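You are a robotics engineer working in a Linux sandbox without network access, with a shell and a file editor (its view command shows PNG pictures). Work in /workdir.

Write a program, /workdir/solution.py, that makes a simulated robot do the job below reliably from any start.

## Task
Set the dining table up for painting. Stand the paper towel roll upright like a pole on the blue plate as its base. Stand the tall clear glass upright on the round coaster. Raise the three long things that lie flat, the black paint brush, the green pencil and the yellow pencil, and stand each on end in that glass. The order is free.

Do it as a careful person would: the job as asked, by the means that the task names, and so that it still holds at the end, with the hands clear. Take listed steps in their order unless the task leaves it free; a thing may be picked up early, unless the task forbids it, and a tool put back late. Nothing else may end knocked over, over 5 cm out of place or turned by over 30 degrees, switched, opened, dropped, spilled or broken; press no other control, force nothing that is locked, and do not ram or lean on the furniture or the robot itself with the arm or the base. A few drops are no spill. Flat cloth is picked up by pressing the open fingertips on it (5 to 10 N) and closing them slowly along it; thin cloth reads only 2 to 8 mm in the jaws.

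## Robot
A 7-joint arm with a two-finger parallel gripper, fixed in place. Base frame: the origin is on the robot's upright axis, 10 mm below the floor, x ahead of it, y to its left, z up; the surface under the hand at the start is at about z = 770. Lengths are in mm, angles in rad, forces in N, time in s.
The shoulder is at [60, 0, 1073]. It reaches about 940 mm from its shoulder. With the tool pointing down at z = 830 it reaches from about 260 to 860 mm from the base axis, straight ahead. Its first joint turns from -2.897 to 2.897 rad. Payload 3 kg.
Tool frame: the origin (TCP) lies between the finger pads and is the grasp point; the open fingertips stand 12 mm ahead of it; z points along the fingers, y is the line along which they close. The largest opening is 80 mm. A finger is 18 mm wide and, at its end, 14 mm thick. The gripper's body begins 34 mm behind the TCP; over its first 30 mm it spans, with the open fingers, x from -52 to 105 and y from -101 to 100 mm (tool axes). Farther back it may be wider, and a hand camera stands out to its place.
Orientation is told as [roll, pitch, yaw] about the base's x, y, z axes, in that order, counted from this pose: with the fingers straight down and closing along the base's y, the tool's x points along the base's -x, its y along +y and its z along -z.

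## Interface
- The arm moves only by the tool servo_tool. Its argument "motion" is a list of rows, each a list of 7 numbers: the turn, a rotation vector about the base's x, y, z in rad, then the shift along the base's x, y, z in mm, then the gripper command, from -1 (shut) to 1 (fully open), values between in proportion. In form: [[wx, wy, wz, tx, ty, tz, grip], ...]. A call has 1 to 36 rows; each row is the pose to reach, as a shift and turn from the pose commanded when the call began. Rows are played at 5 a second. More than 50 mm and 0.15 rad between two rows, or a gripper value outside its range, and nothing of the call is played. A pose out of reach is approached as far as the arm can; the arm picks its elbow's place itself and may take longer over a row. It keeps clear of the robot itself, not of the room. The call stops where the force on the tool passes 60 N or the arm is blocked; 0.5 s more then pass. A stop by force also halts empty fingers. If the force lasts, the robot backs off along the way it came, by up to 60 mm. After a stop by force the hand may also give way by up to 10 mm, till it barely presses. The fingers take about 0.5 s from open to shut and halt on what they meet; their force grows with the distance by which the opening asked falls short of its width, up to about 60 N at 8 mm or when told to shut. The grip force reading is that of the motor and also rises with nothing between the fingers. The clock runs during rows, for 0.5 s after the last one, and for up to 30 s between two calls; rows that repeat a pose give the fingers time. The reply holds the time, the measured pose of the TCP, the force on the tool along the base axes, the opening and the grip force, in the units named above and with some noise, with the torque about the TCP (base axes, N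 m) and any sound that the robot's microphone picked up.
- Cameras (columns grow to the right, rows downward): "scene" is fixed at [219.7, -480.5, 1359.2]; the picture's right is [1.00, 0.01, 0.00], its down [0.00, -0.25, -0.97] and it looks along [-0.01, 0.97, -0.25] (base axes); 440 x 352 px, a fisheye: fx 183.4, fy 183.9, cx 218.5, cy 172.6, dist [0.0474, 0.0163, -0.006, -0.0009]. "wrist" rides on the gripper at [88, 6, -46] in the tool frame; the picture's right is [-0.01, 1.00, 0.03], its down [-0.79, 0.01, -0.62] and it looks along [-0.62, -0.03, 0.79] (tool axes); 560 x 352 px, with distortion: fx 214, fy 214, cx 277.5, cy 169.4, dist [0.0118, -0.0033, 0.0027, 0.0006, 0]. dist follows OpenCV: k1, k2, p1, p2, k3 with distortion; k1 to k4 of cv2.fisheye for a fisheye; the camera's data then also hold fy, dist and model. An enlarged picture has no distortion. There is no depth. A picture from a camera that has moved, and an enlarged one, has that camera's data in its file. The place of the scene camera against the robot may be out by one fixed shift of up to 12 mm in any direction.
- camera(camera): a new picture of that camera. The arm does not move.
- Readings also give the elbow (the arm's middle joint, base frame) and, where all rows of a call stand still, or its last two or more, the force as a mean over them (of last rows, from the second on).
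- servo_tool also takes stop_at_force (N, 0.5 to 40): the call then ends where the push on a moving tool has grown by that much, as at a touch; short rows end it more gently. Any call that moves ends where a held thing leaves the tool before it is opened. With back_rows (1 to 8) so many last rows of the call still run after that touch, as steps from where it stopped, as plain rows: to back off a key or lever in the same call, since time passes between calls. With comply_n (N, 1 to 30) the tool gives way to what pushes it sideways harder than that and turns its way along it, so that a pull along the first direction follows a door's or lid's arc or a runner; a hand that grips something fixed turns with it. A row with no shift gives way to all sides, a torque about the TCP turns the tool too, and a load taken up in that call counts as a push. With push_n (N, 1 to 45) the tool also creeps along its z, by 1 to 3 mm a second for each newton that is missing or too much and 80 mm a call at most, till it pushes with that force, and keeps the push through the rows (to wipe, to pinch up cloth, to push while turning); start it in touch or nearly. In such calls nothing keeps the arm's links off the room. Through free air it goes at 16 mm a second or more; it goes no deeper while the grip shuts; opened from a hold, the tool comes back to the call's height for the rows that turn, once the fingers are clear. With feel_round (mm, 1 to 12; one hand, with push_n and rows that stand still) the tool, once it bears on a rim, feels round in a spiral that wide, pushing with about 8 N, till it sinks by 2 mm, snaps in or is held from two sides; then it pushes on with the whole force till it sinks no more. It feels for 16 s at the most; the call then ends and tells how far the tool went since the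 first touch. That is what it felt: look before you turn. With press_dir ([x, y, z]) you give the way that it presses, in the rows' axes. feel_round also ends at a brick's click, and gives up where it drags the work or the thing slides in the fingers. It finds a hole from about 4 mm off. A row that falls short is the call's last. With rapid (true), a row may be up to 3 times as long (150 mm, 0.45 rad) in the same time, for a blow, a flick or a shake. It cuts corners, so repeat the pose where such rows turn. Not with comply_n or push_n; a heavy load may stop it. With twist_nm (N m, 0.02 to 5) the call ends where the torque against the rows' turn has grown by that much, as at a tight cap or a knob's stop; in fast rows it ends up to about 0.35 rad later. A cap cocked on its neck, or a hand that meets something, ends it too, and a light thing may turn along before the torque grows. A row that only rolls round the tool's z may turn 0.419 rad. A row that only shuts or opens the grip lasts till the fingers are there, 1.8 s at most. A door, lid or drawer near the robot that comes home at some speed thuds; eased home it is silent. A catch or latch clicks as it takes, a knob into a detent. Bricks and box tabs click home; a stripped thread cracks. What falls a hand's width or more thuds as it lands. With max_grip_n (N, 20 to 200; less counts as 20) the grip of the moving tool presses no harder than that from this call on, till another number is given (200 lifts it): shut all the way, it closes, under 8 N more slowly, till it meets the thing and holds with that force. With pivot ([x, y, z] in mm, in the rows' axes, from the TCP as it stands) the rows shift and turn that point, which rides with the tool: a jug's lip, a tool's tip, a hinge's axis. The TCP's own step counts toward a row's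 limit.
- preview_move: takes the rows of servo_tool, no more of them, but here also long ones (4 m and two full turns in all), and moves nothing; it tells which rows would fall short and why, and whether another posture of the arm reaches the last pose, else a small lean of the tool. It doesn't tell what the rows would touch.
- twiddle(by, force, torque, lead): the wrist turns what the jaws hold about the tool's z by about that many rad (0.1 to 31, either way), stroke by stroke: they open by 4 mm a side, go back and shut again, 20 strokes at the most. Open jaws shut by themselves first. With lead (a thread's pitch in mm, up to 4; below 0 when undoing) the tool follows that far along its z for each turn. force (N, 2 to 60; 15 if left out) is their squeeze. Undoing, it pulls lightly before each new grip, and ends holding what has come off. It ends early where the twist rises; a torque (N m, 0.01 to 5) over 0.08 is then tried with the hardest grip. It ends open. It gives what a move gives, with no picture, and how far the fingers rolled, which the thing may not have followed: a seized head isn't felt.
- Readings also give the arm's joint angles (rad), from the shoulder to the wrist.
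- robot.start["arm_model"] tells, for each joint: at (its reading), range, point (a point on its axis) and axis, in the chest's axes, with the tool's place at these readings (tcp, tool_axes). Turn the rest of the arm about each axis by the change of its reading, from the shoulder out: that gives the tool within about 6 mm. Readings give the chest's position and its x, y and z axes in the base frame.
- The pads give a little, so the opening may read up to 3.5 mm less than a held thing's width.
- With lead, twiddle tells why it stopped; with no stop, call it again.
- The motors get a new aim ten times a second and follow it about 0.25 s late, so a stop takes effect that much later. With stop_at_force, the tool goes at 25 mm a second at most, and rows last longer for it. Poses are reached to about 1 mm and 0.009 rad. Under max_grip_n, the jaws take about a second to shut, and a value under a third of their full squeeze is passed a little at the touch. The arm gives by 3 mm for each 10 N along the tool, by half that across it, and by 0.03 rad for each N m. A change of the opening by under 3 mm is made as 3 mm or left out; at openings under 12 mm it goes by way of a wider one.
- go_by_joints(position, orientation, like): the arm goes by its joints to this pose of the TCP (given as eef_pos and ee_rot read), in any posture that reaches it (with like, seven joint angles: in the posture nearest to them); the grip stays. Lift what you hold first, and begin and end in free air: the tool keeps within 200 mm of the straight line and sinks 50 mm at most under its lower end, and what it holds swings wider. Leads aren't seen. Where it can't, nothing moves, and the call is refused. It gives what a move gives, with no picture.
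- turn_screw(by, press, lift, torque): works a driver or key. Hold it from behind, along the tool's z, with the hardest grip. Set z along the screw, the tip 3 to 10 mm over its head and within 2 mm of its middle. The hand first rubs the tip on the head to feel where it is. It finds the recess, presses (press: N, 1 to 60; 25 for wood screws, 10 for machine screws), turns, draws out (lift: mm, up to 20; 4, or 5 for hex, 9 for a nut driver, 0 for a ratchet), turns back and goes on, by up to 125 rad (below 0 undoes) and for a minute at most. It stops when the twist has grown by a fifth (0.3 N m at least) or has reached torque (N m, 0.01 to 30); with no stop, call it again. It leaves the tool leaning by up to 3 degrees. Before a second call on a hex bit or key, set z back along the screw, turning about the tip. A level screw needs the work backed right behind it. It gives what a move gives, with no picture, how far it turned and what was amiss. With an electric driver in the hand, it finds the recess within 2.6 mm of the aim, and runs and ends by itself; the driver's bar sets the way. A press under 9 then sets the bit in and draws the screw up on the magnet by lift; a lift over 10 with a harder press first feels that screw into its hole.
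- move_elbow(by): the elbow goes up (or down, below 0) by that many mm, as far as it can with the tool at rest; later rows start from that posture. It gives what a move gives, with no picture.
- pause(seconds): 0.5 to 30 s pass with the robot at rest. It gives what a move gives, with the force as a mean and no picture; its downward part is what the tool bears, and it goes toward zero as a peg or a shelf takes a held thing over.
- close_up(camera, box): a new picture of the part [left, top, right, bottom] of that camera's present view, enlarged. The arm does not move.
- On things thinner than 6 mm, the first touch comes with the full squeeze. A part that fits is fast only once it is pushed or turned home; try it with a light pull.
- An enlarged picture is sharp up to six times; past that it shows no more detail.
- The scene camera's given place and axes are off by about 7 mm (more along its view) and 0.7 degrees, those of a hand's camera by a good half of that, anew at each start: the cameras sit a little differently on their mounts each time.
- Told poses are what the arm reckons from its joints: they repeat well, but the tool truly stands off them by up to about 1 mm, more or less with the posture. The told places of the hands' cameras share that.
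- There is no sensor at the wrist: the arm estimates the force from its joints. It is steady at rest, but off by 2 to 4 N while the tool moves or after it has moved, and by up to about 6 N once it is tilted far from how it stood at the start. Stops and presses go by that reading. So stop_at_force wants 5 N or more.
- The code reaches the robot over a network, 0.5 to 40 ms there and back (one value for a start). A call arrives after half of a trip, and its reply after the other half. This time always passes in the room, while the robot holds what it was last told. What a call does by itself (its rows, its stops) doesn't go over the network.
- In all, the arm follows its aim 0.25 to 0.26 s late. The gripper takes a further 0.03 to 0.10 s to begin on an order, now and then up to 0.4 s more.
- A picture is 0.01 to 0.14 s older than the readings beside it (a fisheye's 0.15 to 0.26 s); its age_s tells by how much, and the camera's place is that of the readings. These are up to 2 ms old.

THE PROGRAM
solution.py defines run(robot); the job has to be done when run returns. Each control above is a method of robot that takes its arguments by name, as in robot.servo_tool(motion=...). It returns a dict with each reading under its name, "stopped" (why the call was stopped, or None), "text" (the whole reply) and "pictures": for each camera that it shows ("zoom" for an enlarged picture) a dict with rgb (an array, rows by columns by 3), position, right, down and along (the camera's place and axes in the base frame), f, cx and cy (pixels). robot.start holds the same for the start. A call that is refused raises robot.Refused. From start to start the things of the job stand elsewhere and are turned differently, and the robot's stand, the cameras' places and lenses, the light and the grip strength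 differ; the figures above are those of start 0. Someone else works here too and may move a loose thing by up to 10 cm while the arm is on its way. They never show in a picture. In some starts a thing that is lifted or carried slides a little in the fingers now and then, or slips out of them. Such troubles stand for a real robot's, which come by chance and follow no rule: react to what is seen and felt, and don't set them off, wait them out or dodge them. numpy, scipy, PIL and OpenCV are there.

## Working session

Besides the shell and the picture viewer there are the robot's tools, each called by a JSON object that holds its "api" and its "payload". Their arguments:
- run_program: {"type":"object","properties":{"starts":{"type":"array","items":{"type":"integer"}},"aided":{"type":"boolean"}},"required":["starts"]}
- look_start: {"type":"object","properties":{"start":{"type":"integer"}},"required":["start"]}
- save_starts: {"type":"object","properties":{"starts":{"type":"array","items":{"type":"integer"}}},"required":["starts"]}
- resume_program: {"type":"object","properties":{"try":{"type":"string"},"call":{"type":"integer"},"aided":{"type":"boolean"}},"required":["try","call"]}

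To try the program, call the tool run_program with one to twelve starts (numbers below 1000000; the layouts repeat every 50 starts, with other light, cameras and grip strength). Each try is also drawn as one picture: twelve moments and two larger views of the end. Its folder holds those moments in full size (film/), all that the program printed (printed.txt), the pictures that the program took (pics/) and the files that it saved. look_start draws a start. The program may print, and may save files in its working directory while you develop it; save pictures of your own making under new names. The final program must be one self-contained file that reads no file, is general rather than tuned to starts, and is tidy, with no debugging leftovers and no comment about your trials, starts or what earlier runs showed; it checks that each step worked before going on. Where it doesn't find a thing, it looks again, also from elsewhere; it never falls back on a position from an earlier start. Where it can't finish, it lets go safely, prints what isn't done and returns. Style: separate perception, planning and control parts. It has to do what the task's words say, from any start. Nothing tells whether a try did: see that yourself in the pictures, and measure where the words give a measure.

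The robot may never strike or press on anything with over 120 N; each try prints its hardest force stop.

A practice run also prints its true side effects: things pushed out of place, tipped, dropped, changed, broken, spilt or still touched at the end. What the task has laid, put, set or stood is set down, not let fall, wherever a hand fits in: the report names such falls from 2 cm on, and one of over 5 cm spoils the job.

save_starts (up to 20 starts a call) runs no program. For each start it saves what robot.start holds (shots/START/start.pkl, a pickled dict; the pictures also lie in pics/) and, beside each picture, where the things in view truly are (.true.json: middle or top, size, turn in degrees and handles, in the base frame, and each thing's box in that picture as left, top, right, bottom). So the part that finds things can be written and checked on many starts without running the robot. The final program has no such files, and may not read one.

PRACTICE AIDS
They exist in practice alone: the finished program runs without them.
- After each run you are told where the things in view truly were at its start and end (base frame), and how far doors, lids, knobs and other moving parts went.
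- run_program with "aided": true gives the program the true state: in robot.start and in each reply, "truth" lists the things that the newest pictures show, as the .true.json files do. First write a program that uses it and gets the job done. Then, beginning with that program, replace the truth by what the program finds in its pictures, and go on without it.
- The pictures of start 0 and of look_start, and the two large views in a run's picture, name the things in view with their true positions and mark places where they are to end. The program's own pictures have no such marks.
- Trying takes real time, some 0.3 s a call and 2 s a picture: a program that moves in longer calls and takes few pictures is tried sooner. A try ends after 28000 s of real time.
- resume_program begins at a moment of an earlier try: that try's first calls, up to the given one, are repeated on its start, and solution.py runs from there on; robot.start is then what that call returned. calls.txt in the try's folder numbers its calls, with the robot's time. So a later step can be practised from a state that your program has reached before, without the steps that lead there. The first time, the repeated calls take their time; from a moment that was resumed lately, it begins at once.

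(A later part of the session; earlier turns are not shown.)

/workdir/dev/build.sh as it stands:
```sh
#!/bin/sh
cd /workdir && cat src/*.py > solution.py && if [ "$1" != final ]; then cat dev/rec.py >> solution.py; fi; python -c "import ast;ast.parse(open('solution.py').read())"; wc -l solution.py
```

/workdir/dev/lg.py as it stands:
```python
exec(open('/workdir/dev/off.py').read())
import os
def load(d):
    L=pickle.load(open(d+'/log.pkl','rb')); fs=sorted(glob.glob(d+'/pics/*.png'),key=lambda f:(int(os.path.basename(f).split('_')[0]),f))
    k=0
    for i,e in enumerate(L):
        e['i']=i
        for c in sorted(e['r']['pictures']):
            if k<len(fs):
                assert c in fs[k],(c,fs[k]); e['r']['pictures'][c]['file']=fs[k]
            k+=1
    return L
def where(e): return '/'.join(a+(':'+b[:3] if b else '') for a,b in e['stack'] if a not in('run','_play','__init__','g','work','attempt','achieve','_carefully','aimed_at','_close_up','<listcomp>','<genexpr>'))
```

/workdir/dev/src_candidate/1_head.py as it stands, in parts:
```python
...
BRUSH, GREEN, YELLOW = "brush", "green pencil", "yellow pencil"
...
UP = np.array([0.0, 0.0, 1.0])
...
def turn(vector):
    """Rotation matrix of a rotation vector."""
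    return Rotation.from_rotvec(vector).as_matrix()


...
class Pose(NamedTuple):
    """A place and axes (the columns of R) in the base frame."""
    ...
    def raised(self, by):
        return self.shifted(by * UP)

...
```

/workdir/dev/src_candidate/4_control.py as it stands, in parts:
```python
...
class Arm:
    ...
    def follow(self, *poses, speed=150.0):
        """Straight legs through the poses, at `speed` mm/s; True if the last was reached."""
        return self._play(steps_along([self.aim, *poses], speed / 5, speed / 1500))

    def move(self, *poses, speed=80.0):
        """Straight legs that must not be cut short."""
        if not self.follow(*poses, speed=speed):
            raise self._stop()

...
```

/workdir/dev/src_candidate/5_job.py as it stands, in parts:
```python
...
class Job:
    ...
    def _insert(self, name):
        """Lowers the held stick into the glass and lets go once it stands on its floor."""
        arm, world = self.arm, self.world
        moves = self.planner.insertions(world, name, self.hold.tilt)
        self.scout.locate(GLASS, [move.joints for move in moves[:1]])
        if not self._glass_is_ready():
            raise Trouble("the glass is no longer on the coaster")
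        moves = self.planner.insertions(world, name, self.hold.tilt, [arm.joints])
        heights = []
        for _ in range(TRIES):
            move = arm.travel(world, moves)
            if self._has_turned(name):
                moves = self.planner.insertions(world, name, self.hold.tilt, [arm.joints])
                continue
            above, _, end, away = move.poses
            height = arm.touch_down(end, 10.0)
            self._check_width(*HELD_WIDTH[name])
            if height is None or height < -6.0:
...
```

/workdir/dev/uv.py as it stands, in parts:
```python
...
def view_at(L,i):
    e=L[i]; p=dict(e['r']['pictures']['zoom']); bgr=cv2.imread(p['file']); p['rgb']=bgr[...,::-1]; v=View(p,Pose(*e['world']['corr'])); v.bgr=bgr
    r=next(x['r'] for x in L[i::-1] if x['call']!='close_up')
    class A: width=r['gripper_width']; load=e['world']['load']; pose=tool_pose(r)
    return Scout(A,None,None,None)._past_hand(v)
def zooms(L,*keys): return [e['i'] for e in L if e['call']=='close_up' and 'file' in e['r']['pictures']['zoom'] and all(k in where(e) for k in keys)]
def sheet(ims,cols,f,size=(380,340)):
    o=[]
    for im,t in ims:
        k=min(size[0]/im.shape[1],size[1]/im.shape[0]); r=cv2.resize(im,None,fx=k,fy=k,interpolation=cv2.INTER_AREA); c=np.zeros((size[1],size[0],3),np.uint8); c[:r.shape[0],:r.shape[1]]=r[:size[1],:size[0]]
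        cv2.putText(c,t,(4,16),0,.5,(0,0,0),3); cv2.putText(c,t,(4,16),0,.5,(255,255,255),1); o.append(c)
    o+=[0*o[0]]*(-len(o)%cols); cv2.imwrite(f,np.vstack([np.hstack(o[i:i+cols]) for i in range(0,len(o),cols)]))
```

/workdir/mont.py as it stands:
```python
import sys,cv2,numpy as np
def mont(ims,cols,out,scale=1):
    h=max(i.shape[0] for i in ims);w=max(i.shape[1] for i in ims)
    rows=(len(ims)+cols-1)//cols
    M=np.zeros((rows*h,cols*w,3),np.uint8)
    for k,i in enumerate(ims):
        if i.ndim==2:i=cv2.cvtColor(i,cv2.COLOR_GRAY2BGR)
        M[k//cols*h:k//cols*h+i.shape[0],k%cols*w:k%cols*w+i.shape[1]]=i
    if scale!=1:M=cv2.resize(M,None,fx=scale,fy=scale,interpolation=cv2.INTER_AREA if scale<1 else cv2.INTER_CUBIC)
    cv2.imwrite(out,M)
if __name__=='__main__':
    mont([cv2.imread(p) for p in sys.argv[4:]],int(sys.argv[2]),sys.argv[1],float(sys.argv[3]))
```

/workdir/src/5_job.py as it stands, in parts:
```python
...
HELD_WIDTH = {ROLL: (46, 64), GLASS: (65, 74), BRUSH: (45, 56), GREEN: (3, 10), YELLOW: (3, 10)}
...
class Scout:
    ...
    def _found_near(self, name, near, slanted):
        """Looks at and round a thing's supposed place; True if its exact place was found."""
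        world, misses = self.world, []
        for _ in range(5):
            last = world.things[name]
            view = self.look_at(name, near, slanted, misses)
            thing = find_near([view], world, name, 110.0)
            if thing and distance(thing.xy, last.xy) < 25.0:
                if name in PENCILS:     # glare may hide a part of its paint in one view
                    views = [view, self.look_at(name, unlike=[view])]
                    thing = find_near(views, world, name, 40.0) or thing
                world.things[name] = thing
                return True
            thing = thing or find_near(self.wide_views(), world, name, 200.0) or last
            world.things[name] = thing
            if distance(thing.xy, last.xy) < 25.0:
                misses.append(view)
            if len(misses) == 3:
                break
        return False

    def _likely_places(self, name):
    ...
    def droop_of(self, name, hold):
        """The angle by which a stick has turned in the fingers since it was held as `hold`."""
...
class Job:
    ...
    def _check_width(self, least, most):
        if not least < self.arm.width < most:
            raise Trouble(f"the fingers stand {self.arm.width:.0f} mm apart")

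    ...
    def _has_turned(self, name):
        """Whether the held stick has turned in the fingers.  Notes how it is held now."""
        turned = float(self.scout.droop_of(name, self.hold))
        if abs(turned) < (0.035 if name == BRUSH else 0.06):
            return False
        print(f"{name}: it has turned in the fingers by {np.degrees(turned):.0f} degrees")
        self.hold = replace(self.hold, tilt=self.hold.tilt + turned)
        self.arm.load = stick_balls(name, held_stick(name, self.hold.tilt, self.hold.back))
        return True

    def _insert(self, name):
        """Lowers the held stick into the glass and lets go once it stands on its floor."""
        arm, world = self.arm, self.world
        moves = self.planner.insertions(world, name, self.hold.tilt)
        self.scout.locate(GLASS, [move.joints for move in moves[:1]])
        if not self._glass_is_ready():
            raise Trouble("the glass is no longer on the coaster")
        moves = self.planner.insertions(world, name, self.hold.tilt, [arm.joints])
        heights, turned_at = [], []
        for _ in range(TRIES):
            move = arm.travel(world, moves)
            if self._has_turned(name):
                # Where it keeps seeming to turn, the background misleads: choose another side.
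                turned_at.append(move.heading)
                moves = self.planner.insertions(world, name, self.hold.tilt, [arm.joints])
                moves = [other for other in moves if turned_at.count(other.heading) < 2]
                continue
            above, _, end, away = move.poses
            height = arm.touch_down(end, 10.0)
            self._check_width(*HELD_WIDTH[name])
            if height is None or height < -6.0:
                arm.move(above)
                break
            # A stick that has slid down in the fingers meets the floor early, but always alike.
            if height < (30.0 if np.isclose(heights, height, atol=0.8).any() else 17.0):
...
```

View /tmp/s.png

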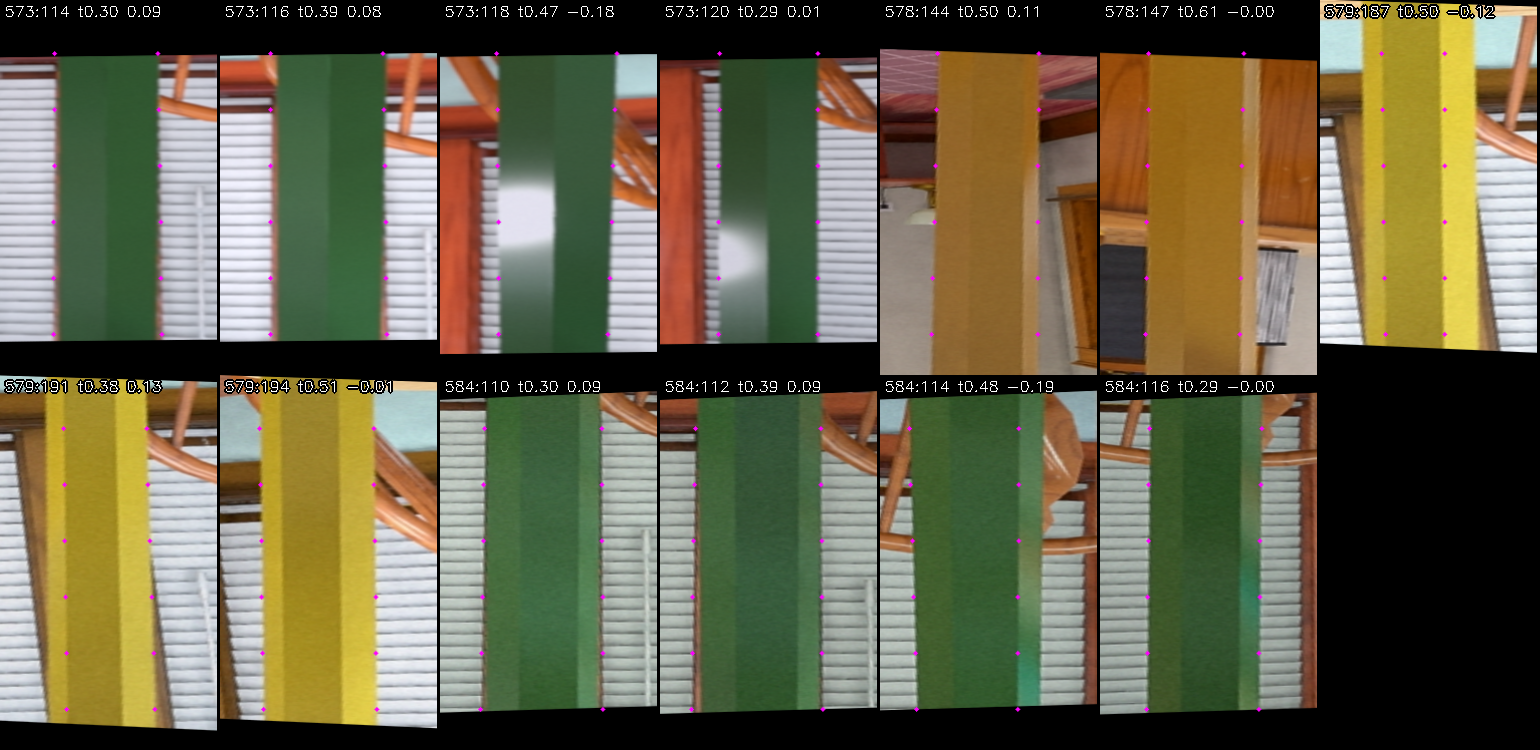

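```bash
cd /workdir && export OMP_NUM_THREADS=1 OPENBLAS_NUM_THREADS=1 && python - <<'EOF'
p='src/5_job.py'; s=open(p).read()
s=s.replace('''        heights, turned_at = [], []
''','''        heights = []
''').replace('''                # Where it keeps seeming to turn, the background misleads: choose another side.
                turned_at.append(move.heading)
''','').replace('''                moves = [other for other in moves if turned_at.count(other.heading) < 2]
''','')
old=s[s.index("        turned = float(self.scout.droop_of(name, self.hold))"):s.index("            return False\n        print(f\"{name}: it has turned")]
new='''        arm, start, least = self.arm, self.arm.aim, 0.035 if name == BRUSH else 0.06
        readings = [self.scout.droop_of(name, self.hold)]
        if abs(readings[0]) > least:    # edges behind it may mislead: change the background
            for by in (-0.1, 0.1):
                arm.follow(Pose(start.p, turn(by * UP) @ start.R).raised(15.0))
                readings.append(self.scout.droop_of(name, self.hold))
            arm.move(start)
            self._check_width(*HELD_WIDTH[name])
        turned = float(np.median(readings))
        if abs(turned) <= least:
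'''
s=s.replace(old,new); open(p,'w').write(s)
EOF
dev/build.sh; awk 'length>100' src/*.py; diff dev/src_candidate/5_job.py src/5_job.py
```

```text
2243 solution.py
179,180c179,180
<         """Whether the roll's core is not just where it should be, and there is any sign of it
<         that much higher."""
---
>         """Whether the roll's core is not clearly seen where it should stand, and there is any sign
>         of it that much higher."""
184c184
<         if fit > 1.3 * GOOD_FIT and distance(thing.xy, place) < 7.0:
---
>         if fit > (1.3 if distance(thing.xy, place) < 7.0 else 1.6) * GOOD_FIT:
191,194c191,199
<         stick = self.arm.pose.carrying(held_stick(name, hold.tilt, hold.back))
<         middle, length, half = STRAIGHT_PART[name]
<         box = [middle, 0, 0] + CORNERS * [length / 2 + 1, half + 4, HEIGHT[name] / 2]
<         return droop(self.eyes.aimed_at(self.arm.pose, stick.to_base(box)), name, stick)
---
>         def held(turned):
>             return self.arm.pose.carrying(held_stick(name, hold.tilt + turned, hold.back))
> 
>         middle, half_sizes = HELD_PART[name]
>         view = self.eyes.aimed_at(self.arm.pose, held(0.0).to_base(middle + CORNERS * half_sizes))
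>         if name in PENCILS:
>             return np.clip(pencil_droop(view, name, held(0.0)), -0.3, 0.3)
>         fit, turned = best_of((held_brush_fit(view, held(by)), by) for by in np.r_[-0.3:0.45:0.01])
>         return turned if fit > 0.8 * GOOD_FIT else 0.0
473,474c478,487
<         turned = float(np.clip(self.scout.droop_of(name, self.hold), -0.3, 0.3))
<         if abs(turned) < 0.06:
---
>         arm, start, least = self.arm, self.arm.aim, 0.035 if name == BRUSH else 0.06
>         readings = [self.scout.droop_of(name, self.hold)]
>         if abs(readings[0]) > least:    # edges behind it may mislead: change the background
>             for by in (-0.1, 0.1):
>                 arm.follow(Pose(start.p, turn(by * UP) @ start.R).raised(15.0))
>                 readings.append(self.scout.droop_of(name, self.hold))
>             arm.move(start)
>             self._check_width(*HELD_WIDTH[name])
>         turned = float(np.median(readings))
>         if abs(turned) <= least:
```

{"api": "run_program", "payload": {"starts": [573,579,584,578,577,570]}}

```text
start 573: the program ran to its end; ended at 321 s after 202 calls; force stops 0; side effects: none; picture: runs/070_start573/film.png
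truly, at the start (base frame, mm): paper towel roll middle [852.0, -127.0, 908.0], turned -108.0 degrees; waffle plate middle [783.0, -401.0, 781.0], turned -86.0 degrees; water glass middle [870.0, 53.0, 839.0], turned 122.0 degrees; coaster middle [671.0, 12.0, 772.0], turned -118.0 degrees; paint brush middle [338.0, -171.0, 777.0], turned -124.0 degrees; pencil middle [683.0, 275.0, 773.0], turned 161.0 degrees; pencil middle [469.0, 218.0, 773.0], turned -137.0 degrees
truly, at the end (base frame, mm): paper towel roll middle [784.0, -403.0, 922.0], turned -110.0 degrees; waffle plate middle [784.0, -403.0, 781.0], turned -85.0 degrees; water glass middle [671.0, 12.0, 846.0], turned 77.0 degrees; coaster middle [671.0, 12.0, 772.0], turned -118.0 degrees; paint brush middle [674.0, 3.0, 895.0], turned 88.0 degrees; pencil middle [671.0, 35.0, 871.0], turned 94.0 degrees; pencil middle [690.0, 27.0, 870.0], turned -129.0 degrees
The table is set up for painting.

start 579: the program ran to its end; ended at 449 s after 300 calls; force stops 0; side effects: none; picture: runs/070_start579/film.png
truly, at the start (base frame, mm): paper towel roll middle [774.0, -511.0, 904.0], turned -25.0 degrees; waffle plate middle [410.0, -698.0, 777.0], turned 17.0 degrees; water glass middle [594.0, -305.0, 835.0], turned -10.0 degrees; coaster middle [459.0, -385.0, 768.0], turned -153.0 degrees; paint brush middle [192.0, -323.0, 773.0], turned 40.0 degrees; pencil middle [790.0, -216.0, 769.0], turned 71.0 degrees; pencil middle [573.0, -77.0, 769.0], turned -122.0 degrees
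truly, at the end (base frame, mm): paper towel roll middle [410.0, -698.0, 919.0], turned -26.0 degrees; waffle plate middle [410.0, -698.0, 777.0], turned 17.0 degrees; water glass middle [460.0, -386.0, 842.0], turned -9.0 degrees; coaster middle [459.0, -385.0, 768.0], turned -153.0 degrees; paint brush middle [454.0, -390.0, 891.0], turned 29.0 degrees; pencil middle [476.0, -370.0, 867.0], turned -134.0 degrees; pencil middle [483.0, -390.0, 866.0], turned 172.0 degrees
green pencil: it was felt to stand in the glass, but can't be seen there
The table is set up for painting.

start 584: the program ran to its end; ended at 319 s after 195 calls; force stops 0; side effects: none; picture: runs/070_start584/film.png
truly, at the start (base frame, mm): paper towel roll middle [289.0, 729.0, 905.0], turned 20.0 degrees; waffle plate middle [487.0, 710.0, 778.0], turned 176.0 degrees; water glass middle [25.0, 857.0, 836.0], turned -159.0 degrees; coaster middle [174.0, 550.0, 769.0], turned 76.0 degrees; paint brush middle [608.0, 436.0, 774.0], turned 178.0 degrees; pencil middle [-13.0, 614.0, 770.0], turned -134.0 degrees; pencil middle [166.0, 476.0, 770.0], turned -15.0 degrees
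truly, at the end (base frame, mm): paper towel roll middle [490.0, 709.0, 919.0], turned 20.0 degrees; waffle plate middle [489.0, 710.0, 778.0], turned 176.0 degrees; water glass middle [174.0, 551.0, 843.0], turned 127.0 degrees; coaster middle [174.0, 550.0, 769.0], turned 76.0 degrees; paint brush middle [181.0, 549.0, 892.0], turned 165.0 degrees; pencil middle [150.0, 551.0, 868.0], turned -171.0 degrees; pencil middle [161.0, 556.0, 863.0], turned 108.0 degrees
The table is set up for painting.

start 578: the program ran to its end; ended at 343 s after 219 calls; force stops 0; side effects: none; picture: runs/070_start578/film.png
truly, at the start (base frame, mm): paper towel roll middle [854.0, 166.0, 900.0], turned -34.0 degrees; waffle plate middle [723.0, -121.0, 773.0], turned 161.0 degrees; water glass middle [533.0, 371.0, 830.0], turned 94.0 degrees; coaster middle [562.0, 166.0, 764.0], turned -77.0 degrees; paint brush middle [491.0, -192.0, 769.0], turned 93.0 degrees; pencil middle [653.0, 473.0, 764.0], turned -150.0 degrees; pencil middle [367.0, 336.0, 764.0], turned 59.0 degrees
truly, at the end (base frame, mm): paper towel roll middle [725.0, -126.0, 914.0], turned -31.0 degrees; waffle plate middle [727.0, -127.0, 773.0], turned 161.0 degrees; water glass middle [561.0, 166.0, 837.0], turned 94.0 degrees; coaster middle [562.0, 166.0, 764.0], turned -77.0 degrees; paint brush middle [557.0, 171.0, 886.0], turned 141.0 degrees; pencil middle [545.0, 184.0, 862.0], turned 111.0 degrees; pencil middle [542.0, 160.0, 862.0], turned -174.0 degrees
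brush: it has turned in the fingers by 9 degrees
The table is set up for painting.

start 577: the program ran to its end; ended at 525 s after 369 calls; force stops 0; side effects: none; picture: runs/070_start577/film.png
truly, at the start (base frame, mm): paper towel roll middle [718.0, 520.0, 899.0], turned -10.0 degrees; waffle plate middle [572.0, 342.0, 772.0], turned 19.0 degrees; water glass middle [182.0, 856.0, 830.0], turned -20.0 degrees; coaster middle [577.0, 653.0, 763.0], turned -138.0 degrees; paint brush middle [360.0, 284.0, 768.0], turned -48.0 degrees; pencil middle [245.0, 663.0, 764.0], turned 0.0 degrees; pencil middle [125.0, 543.0, 764.0], turned -142.0 degrees
truly, at the end (base frame, mm): paper towel roll middle [572.0, 341.0, 913.0], turned -30.0 degrees; waffle plate middle [572.0, 341.0, 772.0], turned 19.0 degrees; water glass middle [577.0, 653.0, 837.0], turned -18.0 degrees; coaster middle [578.0, 653.0, 763.0], turned -138.0 degrees
towel roll: it slid in the fingers or met something
glass: it slid in the fingers or met something
green pencil: the arm was stopped: the held thing left the tool; the commanded pose is now the measured one
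yellow pencil: it has turned in the fingers by 4 degrees
brush: the arm was stopped: the held thing left the tool; the commanded pose is now the measured one
brush: it has turned in the fingers by 3 degrees
green pencil: it was felt to stand in the glass, but can't be seen there
The table is set up for painting.

start 570: the program ran to its end; ended at 359 s after 230 calls; force stops 0; side effects: none; picture: runs/070_start570/film.png
truly, at the start (base frame, mm): paper towel roll middle [894.0, -159.0, 905.0], turned 13.0 degrees; waffle plate middle [549.0, -254.0, 778.0], turned 95.0 degrees; water glass middle [789.0, 330.0, 836.0], turned -62.0 degrees; coaster middle [690.0, -3.0, 769.0], turned -97.0 degrees; paint brush middle [438.0, 0.0, 774.0], turned -81.0 degrees; pencil middle [602.0, 270.0, 770.0], turned -67.0 degrees; pencil middle [536.0, 227.0, 770.0], turned -95.0 degrees
truly, at the end (base frame, mm): paper towel roll middle [549.0, -255.0, 919.0], turned -62.0 degrees; waffle plate middle [549.0, -255.0, 778.0], turned 95.0 degrees; water glass middle [690.0, -3.0, 843.0], turned -107.0 degrees; coaster middle [690.0, -3.0, 769.0], turned -97.0 degrees; paint brush middle [682.0, -5.0, 892.0], turned -61.0 degrees; pencil middle [683.0, 22.0, 868.0], turned 159.0 degrees; pencil middle [692.0, 18.0, 866.0], turned -55.0 degrees
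The table is set up for painting.
```

```bash
cd /workdir && export OMP_NUM_THREADS=1 OPENBLAS_NUM_THREADS=1 && for d in runs/070*; do echo -n "${d: -3} "; grep " droop " $d/dbg.txt | awk '{printf "%s%s ", substr($3,1,1), $NF}'; echo; done; cat > /tmp/a.py <<'EOF'
exec(open('/workdir/dev/uv.py').read())
L=load('runs/070_start577'); Z=zooms(L,'seen_in_glass')
ims=[(view_at(L,i).bgr,'577:%d'%i) for i in Z[-4:]+zooms(L,'stands_on_base:gla')[-1:]]
ims.append((cv2.imread(sorted(glob.glob('runs/070_start577/film/*'))[-1]),'end'))
sheet(ims,3,'/tmp/s.png',(500,330))
EOF
python /tmp/a.py
```

```text
570 g-0.00 y0.11 y-0.08 y0.05 b0.01 
573 g0.04 y-0.01 b0.01 
577 g-0.04 y0.12 y0.06 y0.07 y-0.05 b0.05 b0.05 b0.05 b0.00 
578 g0.00 y-0.01 b0.17 b0.16 b0.16 b0.01 
579 g0.02 y-0.02 b0.02 
584 g0.05 y-0.03 b0.01 
```

View /tmp/s.png

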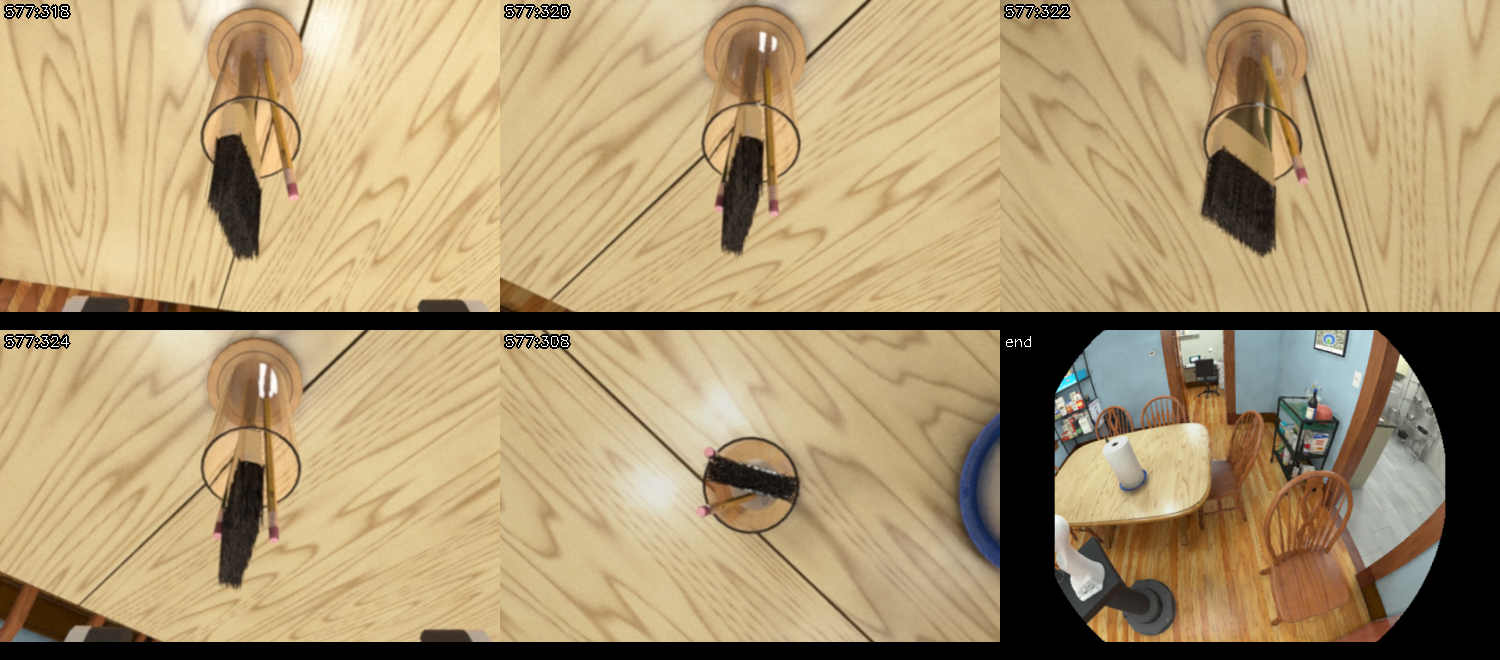

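```bash
cd /workdir && dev/build.sh final && cp solution.py dev/final_candidate2.py && md5sum solution.py && python - <<'EOF'
import ast,re,collections
s=open('solution.py').read(); t=ast.parse(s); words=collections.Counter(re.findall(r'\w+',s))
names={n.name for n in ast.walk(t) if isinstance(n,(ast.FunctionDef,ast.ClassDef))}|{n.id for n in ast.walk(t) if isinstance(n,ast.Name) and isinstance(n.ctx,ast.Store)}
print('unused:',[n for n in names if words[n]<2],'open(' in s,'truth' in s,'pickle' in s)
EOF
ls runs | grep -E "start(58[7-9]|59[0-9]|60[0-9]|61[0-9])$"
```

```text
2194 solution.py
6429a4a3e8abe7a110c5c6cc02f71d29  solution.py
unused: ['run'] False False False
```

{"api": "run_program", "payload": {"starts": [587,588,589,590,591,592,593,594,595,596,597,598]}}

```text
start 587: the program ran to its end; ended at 363 s after 230 calls; force stops 0; side effects: none; picture: runs/071_start587/film.png
truly, at the start (base frame, mm): paper towel roll middle [883.0, 224.0, 909.0], turned 105.0 degrees; waffle plate middle [699.0, -221.0, 782.0], turned -124.0 degrees; water glass middle [683.0, 263.0, 840.0], turned -37.0 degrees; coaster middle [665.0, 116.0, 773.0], turned 169.0 degrees; paint brush middle [401.0, -183.0, 778.0], turned 112.0 degrees; pencil middle [577.0, 459.0, 773.0], turned 101.0 degrees; pencil middle [445.0, 260.0, 773.0], turned -58.0 degrees
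truly, at the end (base frame, mm): paper towel roll middle [700.0, -221.0, 922.0], turned 90.0 degrees; waffle plate middle [700.0, -222.0, 782.0], turned -123.0 degrees; water glass middle [665.0, 115.0, 847.0], turned -37.0 degrees; coaster middle [665.0, 116.0, 773.0], turned 169.0 degrees; paint brush middle [667.0, 112.0, 896.0], turned 121.0 degrees; pencil middle [674.0, 138.0, 871.0], turned 91.0 degrees; pencil middle [643.0, 123.0, 871.0], turned -25.0 degrees
glass: it slid in the fingers or met something
brush: the brush is no longer where it was
The table is set up for painting.

start 588: the program ran to its end; ended at 322 s after 205 calls; force stops 0; side effects: none; picture: runs/071_start588/film.png
truly, at the start (base frame, mm): paper towel roll middle [822.0, -200.0, 909.0], turned 94.0 degrees; waffle plate middle [611.0, -234.0, 782.0], turned -78.0 degrees; water glass middle [722.0, 282.0, 840.0], turned 117.0 degrees; coaster middle [757.0, 5.0, 773.0], turned 161.0 degrees; paint brush middle [370.0, -116.0, 778.0], turned 54.0 degrees; pencil middle [619.0, 244.0, 774.0], turned -100.0 degrees; pencil middle [577.0, 105.0, 774.0], turned -156.0 degrees
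truly, at the end (base frame, mm): paper towel roll middle [611.0, -234.0, 923.0], turned 77.0 degrees; waffle plate middle [611.0, -234.0, 782.0], turned -77.0 degrees; water glass middle [757.0, 4.0, 847.0], turned 117.0 degrees; coaster middle [757.0, 5.0, 773.0], turned 161.0 degrees; paint brush middle [750.0, 3.0, 896.0], turned 15.0 degrees; pencil middle [760.0, 28.0, 871.0], turned -106.0 degrees; pencil middle [778.0, -8.0, 871.0], turned -14.0 degrees
The table is set up for painting.

start 589: the program ran to its end; ended at 363 s after 216 calls; force stops 0; side effects: none; picture: runs/071_start589/film.png
truly, at the start (base frame, mm): paper towel roll middle [871.0, -83.0, 893.0], turned 42.0 degrees; waffle plate middle [779.0, -348.0, 766.0], turned -96.0 degrees; water glass middle [808.0, 341.0, 823.0], turned 17.0 degrees; coaster middle [689.0, -83.0, 757.0], turned -173.0 degrees; paint brush middle [455.0, -156.0, 762.0], turned 155.0 degrees; pencil middle [571.0, 242.0, 757.0], turned 129.0 degrees; pencil middle [491.0, 148.0, 757.0], turned -168.0 degrees
truly, at the end (base frame, mm): paper towel roll middle [779.0, -349.0, 907.0], turned 46.0 degrees; waffle plate middle [779.0, -349.0, 766.0], turned -97.0 degrees; water glass middle [689.0, -84.0, 830.0], turned -55.0 degrees; coaster middle [689.0, -83.0, 757.0], turned -173.0 degrees; paint brush middle [687.0, -90.0, 879.0], turned 61.0 degrees; pencil middle [703.0, -65.0, 855.0], turned 46.0 degrees; pencil middle [675.0, -65.0, 855.0], turned -61.0 degrees
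green pencil: the green pencil is no longer where it was
The table is set up for painting.

start 590: the program ran to its end; ended at 373 s after 219 calls; force stops 0; side effects: none; picture: runs/071_start590/film.png
truly, at the start (base frame, mm): paper towel roll middle [670.0, 282.0, 903.0], turned -59.0 degrees; waffle plate middle [857.0, 80.0, 776.0], turned 137.0 degrees; water glass middle [591.0, 689.0, 834.0], turned -179.0 degrees; coaster middle [575.0, 161.0, 767.0], turned -129.0 degrees; paint brush middle [670.0, -146.0, 772.0], turned -144.0 degrees; pencil middle [361.0, 492.0, 768.0], turned 36.0 degrees; pencil middle [424.0, 351.0, 768.0], turned -160.0 degrees
truly, at the end (base frame, mm): paper towel roll middle [856.0, 79.0, 918.0], turned -60.0 degrees; waffle plate middle [857.0, 80.0, 776.0], turned 137.0 degrees; water glass middle [576.0, 159.0, 841.0], turned 73.0 degrees; coaster middle [575.0, 161.0, 767.0], turned -129.0 degrees; paint brush middle [573.0, 152.0, 890.0], turned 77.0 degrees; pencil middle [563.0, 179.0, 866.0], turned 121.0 degrees; pencil middle [583.0, 182.0, 865.0], turned -100.0 degrees
brush: it has turned in the fingers by 2 degrees
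The table is set up for painting.

start 591: the program ran to its end; ended at 349 s after 220 calls; force stops 0; side effects: none; picture: runs/071_start591/film.png
truly, at the start (base frame, mm): paper towel roll middle [854.0, 87.0, 892.0], turned -102.0 degrees; waffle plate middle [675.0, -247.0, 765.0], turned 65.0 degrees; water glass middle [767.0, 274.0, 823.0], turned -97.0 degrees; coaster middle [511.0, 154.0, 756.0], turned 64.0 degrees; paint brush middle [419.0, -174.0, 761.0], turned -85.0 degrees; pencil middle [686.0, 495.0, 756.0], turned 0.0 degrees; pencil middle [542.0, 417.0, 756.0], turned 179.0 degrees
truly, at the end (base frame, mm): paper towel roll middle [674.0, -249.0, 906.0], turned -106.0 degrees; waffle plate middle [675.0, -247.0, 765.0], turned 66.0 degrees; water glass middle [513.0, 155.0, 830.0], turned -97.0 degrees; coaster middle [511.0, 154.0, 756.0], turned 64.0 degrees; paint brush middle [507.0, 161.0, 876.0], turned 132.0 degrees; pencil middle [525.0, 164.0, 850.0], turned 152.0 degrees
brush: it has turned in the fingers by 3 degrees
The table is set up for painting.

start 592: the program ran to its end; ended at 507 s after 306 calls; force stops 0; side effects: none; picture: runs/071_start592/film.png
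truly, at the start (base frame, mm): paper towel roll middle [776.0, -399.0, 901.0], turned -145.0 degrees; waffle plate middle [426.0, -610.0, 774.0], turned 136.0 degrees; water glass middle [751.0, -157.0, 831.0], turned -87.0 degrees; coaster middle [391.0, -120.0, 765.0], turned -45.0 degrees; paint brush middle [260.0, -327.0, 770.0], turned 60.0 degrees; pencil middle [808.0, -18.0, 765.0], turned 58.0 degrees; pencil middle [606.0, -53.0, 765.0], turned -71.0 degrees
truly, at the end (base frame, mm): paper towel roll middle [421.0, -612.0, 915.0], turned 120.0 degrees; waffle plate middle [420.0, -612.0, 774.0], turned 137.0 degrees; water glass middle [392.0, -120.0, 838.0], turned -103.0 degrees; coaster middle [391.0, -120.0, 765.0], turned -45.0 degrees; paint brush middle [397.0, -127.0, 887.0], turned 119.0 degrees; pencil middle [375.0, -104.0, 863.0], turned -39.0 degrees; pencil middle [399.0, -96.0, 863.0], turned 101.0 degrees
brush: the arm was stopped: stopped in row 4: the held thing left the tool; the commanded pose is now the measured one
towel roll: it does not bear where it should
glass: it slid in the fingers or met something
brush: the arm was stopped: the held thing left the tool; the commanded pose is now the measured one
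The table is set up for painting.

start 593: the program ran to its end; ended at 310 s after 195 calls; force stops 0; side effects: none; picture: runs/071_start593/film.png
truly, at the start (base frame, mm): paper towel roll middle [866.0, -68.0, 890.0], turned 2.0 degrees; waffle plate middle [652.0, -318.0, 763.0], turned 175.0 degrees; water glass middle [775.0, 152.0, 821.0], turned -11.0 degrees; coaster middle [581.0, 36.0, 754.0], turned 91.0 degrees; paint brush middle [374.0, -305.0, 759.0], turned 101.0 degrees; pencil middle [716.0, 350.0, 755.0], turned -12.0 degrees; pencil middle [521.0, 220.0, 755.0], turned 45.0 degrees
truly, at the end (base frame, mm): paper towel roll middle [652.0, -318.0, 904.0], turned 1.0 degrees; waffle plate middle [651.0, -318.0, 763.0], turned 175.0 degrees; water glass middle [582.0, 36.0, 828.0], turned -11.0 degrees; coaster middle [582.0, 36.0, 754.0], turned 91.0 degrees; paint brush middle [589.0, 30.0, 877.0], turned 160.0 degrees; pencil middle [570.0, 56.0, 853.0], turned -64.0 degrees; pencil middle [559.0, 41.0, 853.0], turned 162.0 degrees
The table is set up for painting.

start 594: the program ran to its end; ended at 510 s after 308 calls; force stops 0; side effects: none; picture: runs/071_start594/film.png
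truly, at the start (base frame, mm): paper towel roll middle [878.0, 141.0, 899.0], turned -96.0 degrees; waffle plate middle [415.0, -370.0, 772.0], turned 82.0 degrees; water glass middle [661.0, 366.0, 830.0], turned -94.0 degrees; coaster middle [730.0, -20.0, 763.0], turned 66.0 degrees; paint brush middle [584.0, -160.0, 768.0], turned 162.0 degrees; pencil middle [567.0, 274.0, 763.0], turned 0.0 degrees; pencil middle [505.0, 220.0, 763.0], turned -10.0 degrees
truly, at the end (base frame, mm): paper towel roll middle [410.0, -372.0, 912.0], turned 144.0 degrees; waffle plate middle [411.0, -373.0, 772.0], turned 83.0 degrees; water glass middle [730.0, -20.0, 837.0], turned -109.0 degrees; coaster middle [730.0, -20.0, 763.0], turned 66.0 degrees; paint brush middle [736.0, -17.0, 883.0], turned 30.0 degrees
towel roll: it does not bear where it should
brush: it has turned in the fingers by 21 degrees
brush: it has turned in the fingers by -6 degrees
green pencil: it was felt to stand in the glass, but can't be seen there
The table is set up for painting.

start 595: the program ran to its end; ended at 346 s after 214 calls; force stops 0; side effects: none; picture: runs/071_start595/film.png
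truly, at the start (base frame, mm): paper towel roll middle [741.0, 102.0, 906.0], turned 3.0 degrees; waffle plate middle [766.0, -184.0, 779.0], turned 56.0 degrees; water glass middle [688.0, 466.0, 836.0], turned 120.0 degrees; coaster middle [529.0, -5.0, 770.0], turned 63.0 degrees; paint brush middle [362.0, -118.0, 774.0], turned -109.0 degrees; pencil middle [558.0, 402.0, 770.0], turned 158.0 degrees; pencil middle [470.0, 187.0, 770.0], turned -11.0 degrees
truly, at the end (base frame, mm): paper towel roll middle [766.0, -184.0, 919.0], turned 2.0 degrees; waffle plate middle [766.0, -184.0, 779.0], turned 56.0 degrees; water glass middle [530.0, -4.0, 843.0], turned 75.0 degrees; coaster middle [529.0, -5.0, 770.0], turned 63.0 degrees; paint brush middle [533.0, -3.0, 892.0], turned 90.0 degrees; pencil middle [522.0, 19.0, 868.0], turned -64.0 degrees; pencil middle [525.0, -27.0, 868.0], turned -123.0 degrees
The table is set up for painting.

start 596: the program ran to its end; ended at 399 s after 276 calls; force stops 0; side effects: none; picture: runs/071_start596/film.png
truly, at the start (base frame, mm): paper towel roll middle [802.0, 150.0, 904.0], turned -78.0 degrees; waffle plate middle [835.0, -260.0, 778.0], turned 63.0 degrees; water glass middle [810.0, 336.0, 835.0], turned 136.0 degrees; coaster middle [607.0, 196.0, 768.0], turned -36.0 degrees; paint brush middle [566.0, -301.0, 773.0], turned 123.0 degrees; pencil middle [696.0, 479.0, 769.0], turned 82.0 degrees; pencil middle [495.0, 283.0, 769.0], turned -2.0 degrees
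truly, at the end (base frame, mm): paper towel roll middle [834.0, -260.0, 919.0], turned 111.0 degrees; waffle plate middle [835.0, -260.0, 778.0], turned 63.0 degrees; water glass middle [606.0, 197.0, 842.0], turned 91.0 degrees; coaster middle [607.0, 196.0, 768.0], turned -36.0 degrees; paint brush middle [606.0, 196.0, 891.0], turned 122.0 degrees; pencil middle [617.0, 191.0, 862.0], turned -149.0 degrees; pencil middle [609.0, 177.0, 864.0], turned 165.0 degrees
towel roll: it slid in the fingers or met something
green pencil: the fingers stand 0 mm apart
brush: it has turned in the fingers by 6 degrees
The table is set up for painting.

start 597: the program ran to its end; ended at 519 s after 343 calls; force stops 0; side effects: coaster was pushed out of place; picture: runs/071_start597/film.png
truly, at the start (base frame, mm): paper towel roll middle [863.0, 48.0, 895.0], turned 146.0 degrees; waffle plate middle [503.0, -354.0, 768.0], turned 82.0 degrees; water glass middle [699.0, 309.0, 826.0], turned 143.0 degrees; coaster middle [658.0, -31.0, 759.0], turned 93.0 degrees; paint brush middle [490.0, -99.0, 764.0], turned 40.0 degrees; pencil middle [690.0, 464.0, 759.0], turned -170.0 degrees; pencil middle [434.0, 393.0, 759.0], turned 171.0 degrees
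truly, at the end (base frame, mm): paper towel roll middle [503.0, -354.0, 909.0], turned 71.0 degrees; waffle plate middle [503.0, -354.0, 768.0], turned 82.0 degrees; water glass middle [648.0, -102.0, 833.0], turned 134.0 degrees; coaster middle [648.0, -102.0, 759.0], turned 93.0 degrees; paint brush middle [647.0, -110.0, 882.0], turned 106.0 degrees
glass: the coaster is no longer where it was
yellow pencil: the arm was stopped: the held thing left the tool; the commanded pose is now the measured one
yellow pencil: the arm was stopped: stopped in row 4: the held thing left the tool; the commanded pose is now the measured one
green pencil: it was felt to stand in the glass, but can't be seen there
The table is set up for painting.

start 598: the program ran to its end; ended at 334 s after 193 calls; force stops 0; side effects: none; picture: runs/071_start598/film.png
truly, at the start (base frame, mm): paper towel roll middle [864.0, 180.0, 906.0], turned -6.0 degrees; waffle plate middle [772.0, -282.0, 779.0], turned -79.0 degrees; water glass middle [794.0, 403.0, 837.0], turned -115.0 degrees; coaster middle [608.0, 6.0, 770.0], turned -35.0 degrees; paint brush middle [457.0, -224.0, 775.0], turned -95.0 degrees; pencil middle [623.0, 408.0, 770.0], turned -58.0 degrees; pencil middle [480.0, 338.0, 770.0], turned 50.0 degrees
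truly, at the end (base frame, mm): paper towel roll middle [773.0, -283.0, 920.0], turned 0.0 degrees; waffle plate middle [772.0, -283.0, 779.0], turned -79.0 degrees; water glass middle [608.0, 5.0, 844.0], turned 155.0 degrees; coaster middle [608.0, 6.0, 770.0], turned -35.0 degrees; paint brush middle [609.0, -2.0, 893.0], turned 88.0 degrees; pencil middle [610.0, 29.0, 868.0], turned 84.0 degrees; pencil middle [626.0, 22.0, 868.0], turned 63.0 degrees
The table is set up for painting.
```

```bash
cd /workdir && ls runs/071_start597/film; sed -n 78,112p runs/071_start597/calls.txt | cut -c1-200; ls runs/071_start597/pics/*.png | sed -n 36,52p | xargs -n1 basename | tr '\n' ' '; sed -n 1,40p src/3_planning.py; grep -n "def column_carry" -A62 src/3_planning.py
```

```text
00_0s.png
01_29s.png
02_62s.png
03_91s.png
04_111s.png
05_161s.png
06_198s.png
07_248s.png
08_296s.png
09_370s.png
10_434s.png
11_519s.png
78 103.9 s close_up
79 105.5 s servo_tool
80 106.9 s go_by_joints
81 106.9 s close_up
82 111.0 s servo_tool
83 112.5 s servo_tool
84 113.8 s servo_tool
85 135.7 s servo_tool
86 135.7 s close_up
87 138.9 s servo_tool
88 139.8 s servo_tool
89 140.9 s servo_tool
90 142.0 s servo_tool
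91 142.0 s close_up
92 143.5 s servo_tool
93 144.7 s servo_tool
94 146.3 s go_by_joints
95 146.3 s close_up
96 148.5 s go_by_joints
97 148.5 s close_up
98 150.3 s go_by_joints
99 150.3 s close_up
100 152.6 s go_by_joints
101 152.6 s close_up
102 154.9 s go_by_joints
103 154.9 s close_up
104 159.0 s servo_tool
105 159.0 s close_up
106 161.1 s servo_tool
107 162.1 s servo_tool
108 176.4 s servo_tool
109 176.4 s close_up
110 177.9 s pause
111 178.9 s servo_tool
112 182.1 s servo_tool
056_zoom.png 065_zoom.png 068_zoom.png 086_zoom.png 088_zoom.png 091_zoom.png 094_zoom.png 101_zoom.png 106_zoom.png 111_zoom.png 113_zoom.png 115_zoom.png 118_zoom.png 120_zoom.png 122_zoom.png 128_zoom.png 139_zoom.png # ======================================================================================
# Planning
# ======================================================================================

HEADROOM = 800.0        # the arm stays this near the table top, under the lamp
MAST, MAST_RADIUS = np.array([-165.0, 165.0]), 10.0     # it rises from the robot's stand
MAST_HEAD, MAST_HEAD_RADIUS = np.array([[-120.0, 115.0, 1545.0], [-120.0, 210.0, 1545.0]]), 55.0
HEADINGS = np.arange(24) * np.pi / 12
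NO_LOAD = np.zeros((0, 4))
OPENING = {ROLL: 76.0, GLASS: 80.0, BRUSH: 72.0, GREEN: 26.0, YELLOW: 26.0}
# The brush is held so high that the fingers stay over the tops of the pencils in the glass.
HOLD_FROM_MIDDLE = {BRUSH: 78.0, GREEN: 68.0, YELLOW: 68.0}
STICK_TILTS = (0.1, 0.3, 0.5, 0.7)
STICK_HOVER = 60.0
CLEARANCE = 15.0        # under the carried roll or glass: a drop from there doesn't topple it
LOW = 30.0              # they are carried over lower things and round taller ones
# For tilts of the hand: how deep under the top of the roll or glass the TCP can be, and how far
# short of its axis.
COLUMN_HOLDS = {ROLL: [(0.0, 16, 0), (0.35, 12, 0), (0.6, 7, 0), (1.0, -6, 12)],
                GLASS: [(0.0, 20, 0), (0.35, 17, 0), (0.6, 11, 0), (0.8, 7, 0), (1.0, 14, 8)]}
FIRM_TILTS = {ROLL: (0.0, 0.15, 0.3, 0.42), GLASS: (0.1, 0.3, 0.45, 0.6)}
SHALLOW_TILTS = {ROLL: (0.52, 0.6), GLASS: (0.8, 1.0)}


class Kinematics:
    """Forward and inverse kinematics of the arm, for many postures at once."""

    def __init__(self, start):
        model = start["arm_model"]
        chest, origin = np.array(start["chest axes"]).T, np.array(start["chest position"])
        self.zero = np.array(model["at"])
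        self.low, self.high = np.array(model["range"]).T
        self.low[1] = max(self.low[1], -1.0)     # the elbow doesn't go far back
        self.low[3] = max(self.low[3], 0.55)     # and is never quite stretched
        self.high[3] = min(self.high[3], 2.82)   # or quite folded
        self.points = np.array(model["point"]) @ chest.T + origin
        axes = np.array(model["axis"]) @ chest.T
        self.axes = axes / np.linalg.norm(axes, axis=1, keepdims=True)
        self.tcp = chest @ np.array(model["tcp"]) + origin
        self.tool = Rotation.from_matrix(chest @ np.array(model["tool_axes"]).T).as_matrix()
486:    def column_carry(self, world, name, goal, hold, start, joints):
487-        """A low way for the held roll or glass, if it can be over bare table, from just lifted
488-        to set down at `goal`; or None."""
489-        obstacles = Obstacles(world, without=[name])
490-        clutter = Obstacles(world, without=[name, BASE_OF[name]])
491-        balls, radius = hand_balls(OPENING[name]), RADIUS[name]
492-        seat = world.with_thing(name, goal).foot_of(name)[2] - world.table
493-        best = None
494-        for route in self._routes(world, name, goal, hold, start):
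495-            if best and route.cost >= best.cost:
496-                break
497-            end = route.poses[-1]
498-            p, R = stacked([start, *steps_along(route.poses, 15.0, 0.1)])
499-            column = (p + R @ held_column(name, hold.tilt, hold.side))[:, :2]
500-            p[:, 2] = end.p[2] - seat + CLEARANCE + obstacles.hurdles(column, radius)
501-            cost = float(route.cost + 0.01 * clutter.hurdles(column, radius).sum()
502-                         + crowding(obstacles.hand_gap(p, R, balls).min())
503-                         + crowding(obstacles.column_gap(column, radius, LOW) + 2))
504-            poses = list(map(Pose, p, R))
505-            if (cost < (best.cost if best else np.inf)
506-                    and self.tracked(joints, [start, *poses[::2]], obstacles) is not None):
507-                best = replace(route, poses=[*poses, end], cost=cost)
508-        return best
509-
510-    def _routes(self, world, name, goal, hold, start):
511-        """Two straight legs that take the held roll or glass to `goal`, the cheapest first."""
512-        held = held_column(name, hold.tilt, hold.side)
513-        origin = start.to_base(held)
514-        middle = (origin + at_height(goal.xy, origin[2])) / 2
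515-        vias = middle + np.vstack([circle(0, 1), *(circle(r, 12) for r in (60, 130, 210, 300))])
516-        routes = []
517-        for place in self.column_moves(world, name, goal, [(hold.tilt, hold.side)], 50.0)[:12]:
518-            end = place.poses[-1]
519-            swing = turn_between(start.R, end.R)
520-            halfway = turn(swing / 2) @ start.R
521-            for via in vias:
522-                detour = distance(origin, via) + distance(via, goal.xy) - distance(origin, goal.xy)
523-                routes.append(Move([start, Pose(via - halfway @ held, halfway), end],
524-                                   place.cost + 0.4 * np.linalg.norm(swing) + detour / 150))
525-        return sorted(routes, key=lambda route: route.cost)
526-
527-    def roll_tipping(self, world, joints):
528-        """For a roll too far away to be gripped, a way to hook a fingertip into its core, tip it
529-        towards the robot till the fingers fit round its wall, and stand it up there; or None."""
530-        obstacles, top = Obstacles(world, without=[ROLL]), world.top_of(ROLL)
531-        moves = []
532-        for side, aside, nearer in itertools.product((-1, 1), (-0.4, 0.0, 0.4), (70.0, 100.0)):
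533-            out, heading = level(bearing(top) + aside), bearing(top) + 0.85 * side
534-            hook = column_grasp(ROLL, top, bearing(top) + 0.5 * side, 1.0, side)
535-            grasp = Pose(column_grasp(ROLL, top, heading, 1.0, side).p - 6.0 * UP,
536-                         hand_axes(heading, 0.3))
537-            edge = world.foot_of(ROLL) - RADIUS[ROLL] * out
538-            tipped = Pose(edge, turn(0.23 * np.cross(out, UP))).carrying(grasp.shifted(-edge))
539-            stood = grasp.shifted(-nearer * out)
540-            room = obstacles.column_gap((top - nearer * out)[None, :2], RADIUS[ROLL])
541-            moves.append(Move([hook.raised(50), hook, tipped, stood.raised(12), stood],
542-                              abs(aside) + float(crowding(room)), heading, 0.3, side))
543-        moves = self.ranked(moves, obstacles, hand_balls(OPENING[ROLL]), [joints])
544-        return moves[0] if moves else None
545-
546-    def rockings(self, world, pose, joints):
547-        """Other tilts that the hand can take on the spot, with a finger in the roll's core."""
548-        tilt, obstacles = np.arcsin(pose.R[2, 0]), Obstacles(world, without=[ROLL])
```

```bash
cd /workdir && export OMP_NUM_THREADS=1 OPENBLAS_NUM_THREADS=1 && sed -n 108,130p runs/071_start597/calls.txt | tr '\n' ';'; cat > /tmp/a.py <<'EOF'
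exec(open('/workdir/dev/uv.py').read())
d='runs/071_start597'; C=[int(l.split()[0]) for l in open(d+'/calls.txt') if 'close_up' in l]; F=sorted(glob.glob(d+'/pics/*_zoom.png'),key=lambda f:int(os.path.basename(f).split('_')[0])); print(len(C),len(F)); M=dict(zip(C,F))
ims=[(cv2.imread(M[i]),str(i)) for i in C if 101<=i<=125][:6]
sheet(ims,3,'/tmp/s.png',(520,330))
EOF
python /tmp/a.py
```

```text
108 176.4 s servo_tool;109 176.4 s close_up;110 177.9 s pause;111 178.9 s servo_tool;112 182.1 s servo_tool;113 183.6 s pause;114 185.6 s servo_tool;115 186.7 s servo_tool;116 187.8 s servo_tool;117 189.3 s servo_tool;118 190.8 s go_by_joints;119 190.8 s close_up;120 191.9 s go_by_joints;121 191.9 s close_up;122 193.4 s go_by_joints;123 193.4 s close_up;124 197.8 s servo_tool;125 197.8 s close_up;126 199.1 s servo_tool;127 200.1 s servo_tool;128 205.7 s servo_tool;129 205.7 s close_up;130 208.5 s servo_tool;138 138
```

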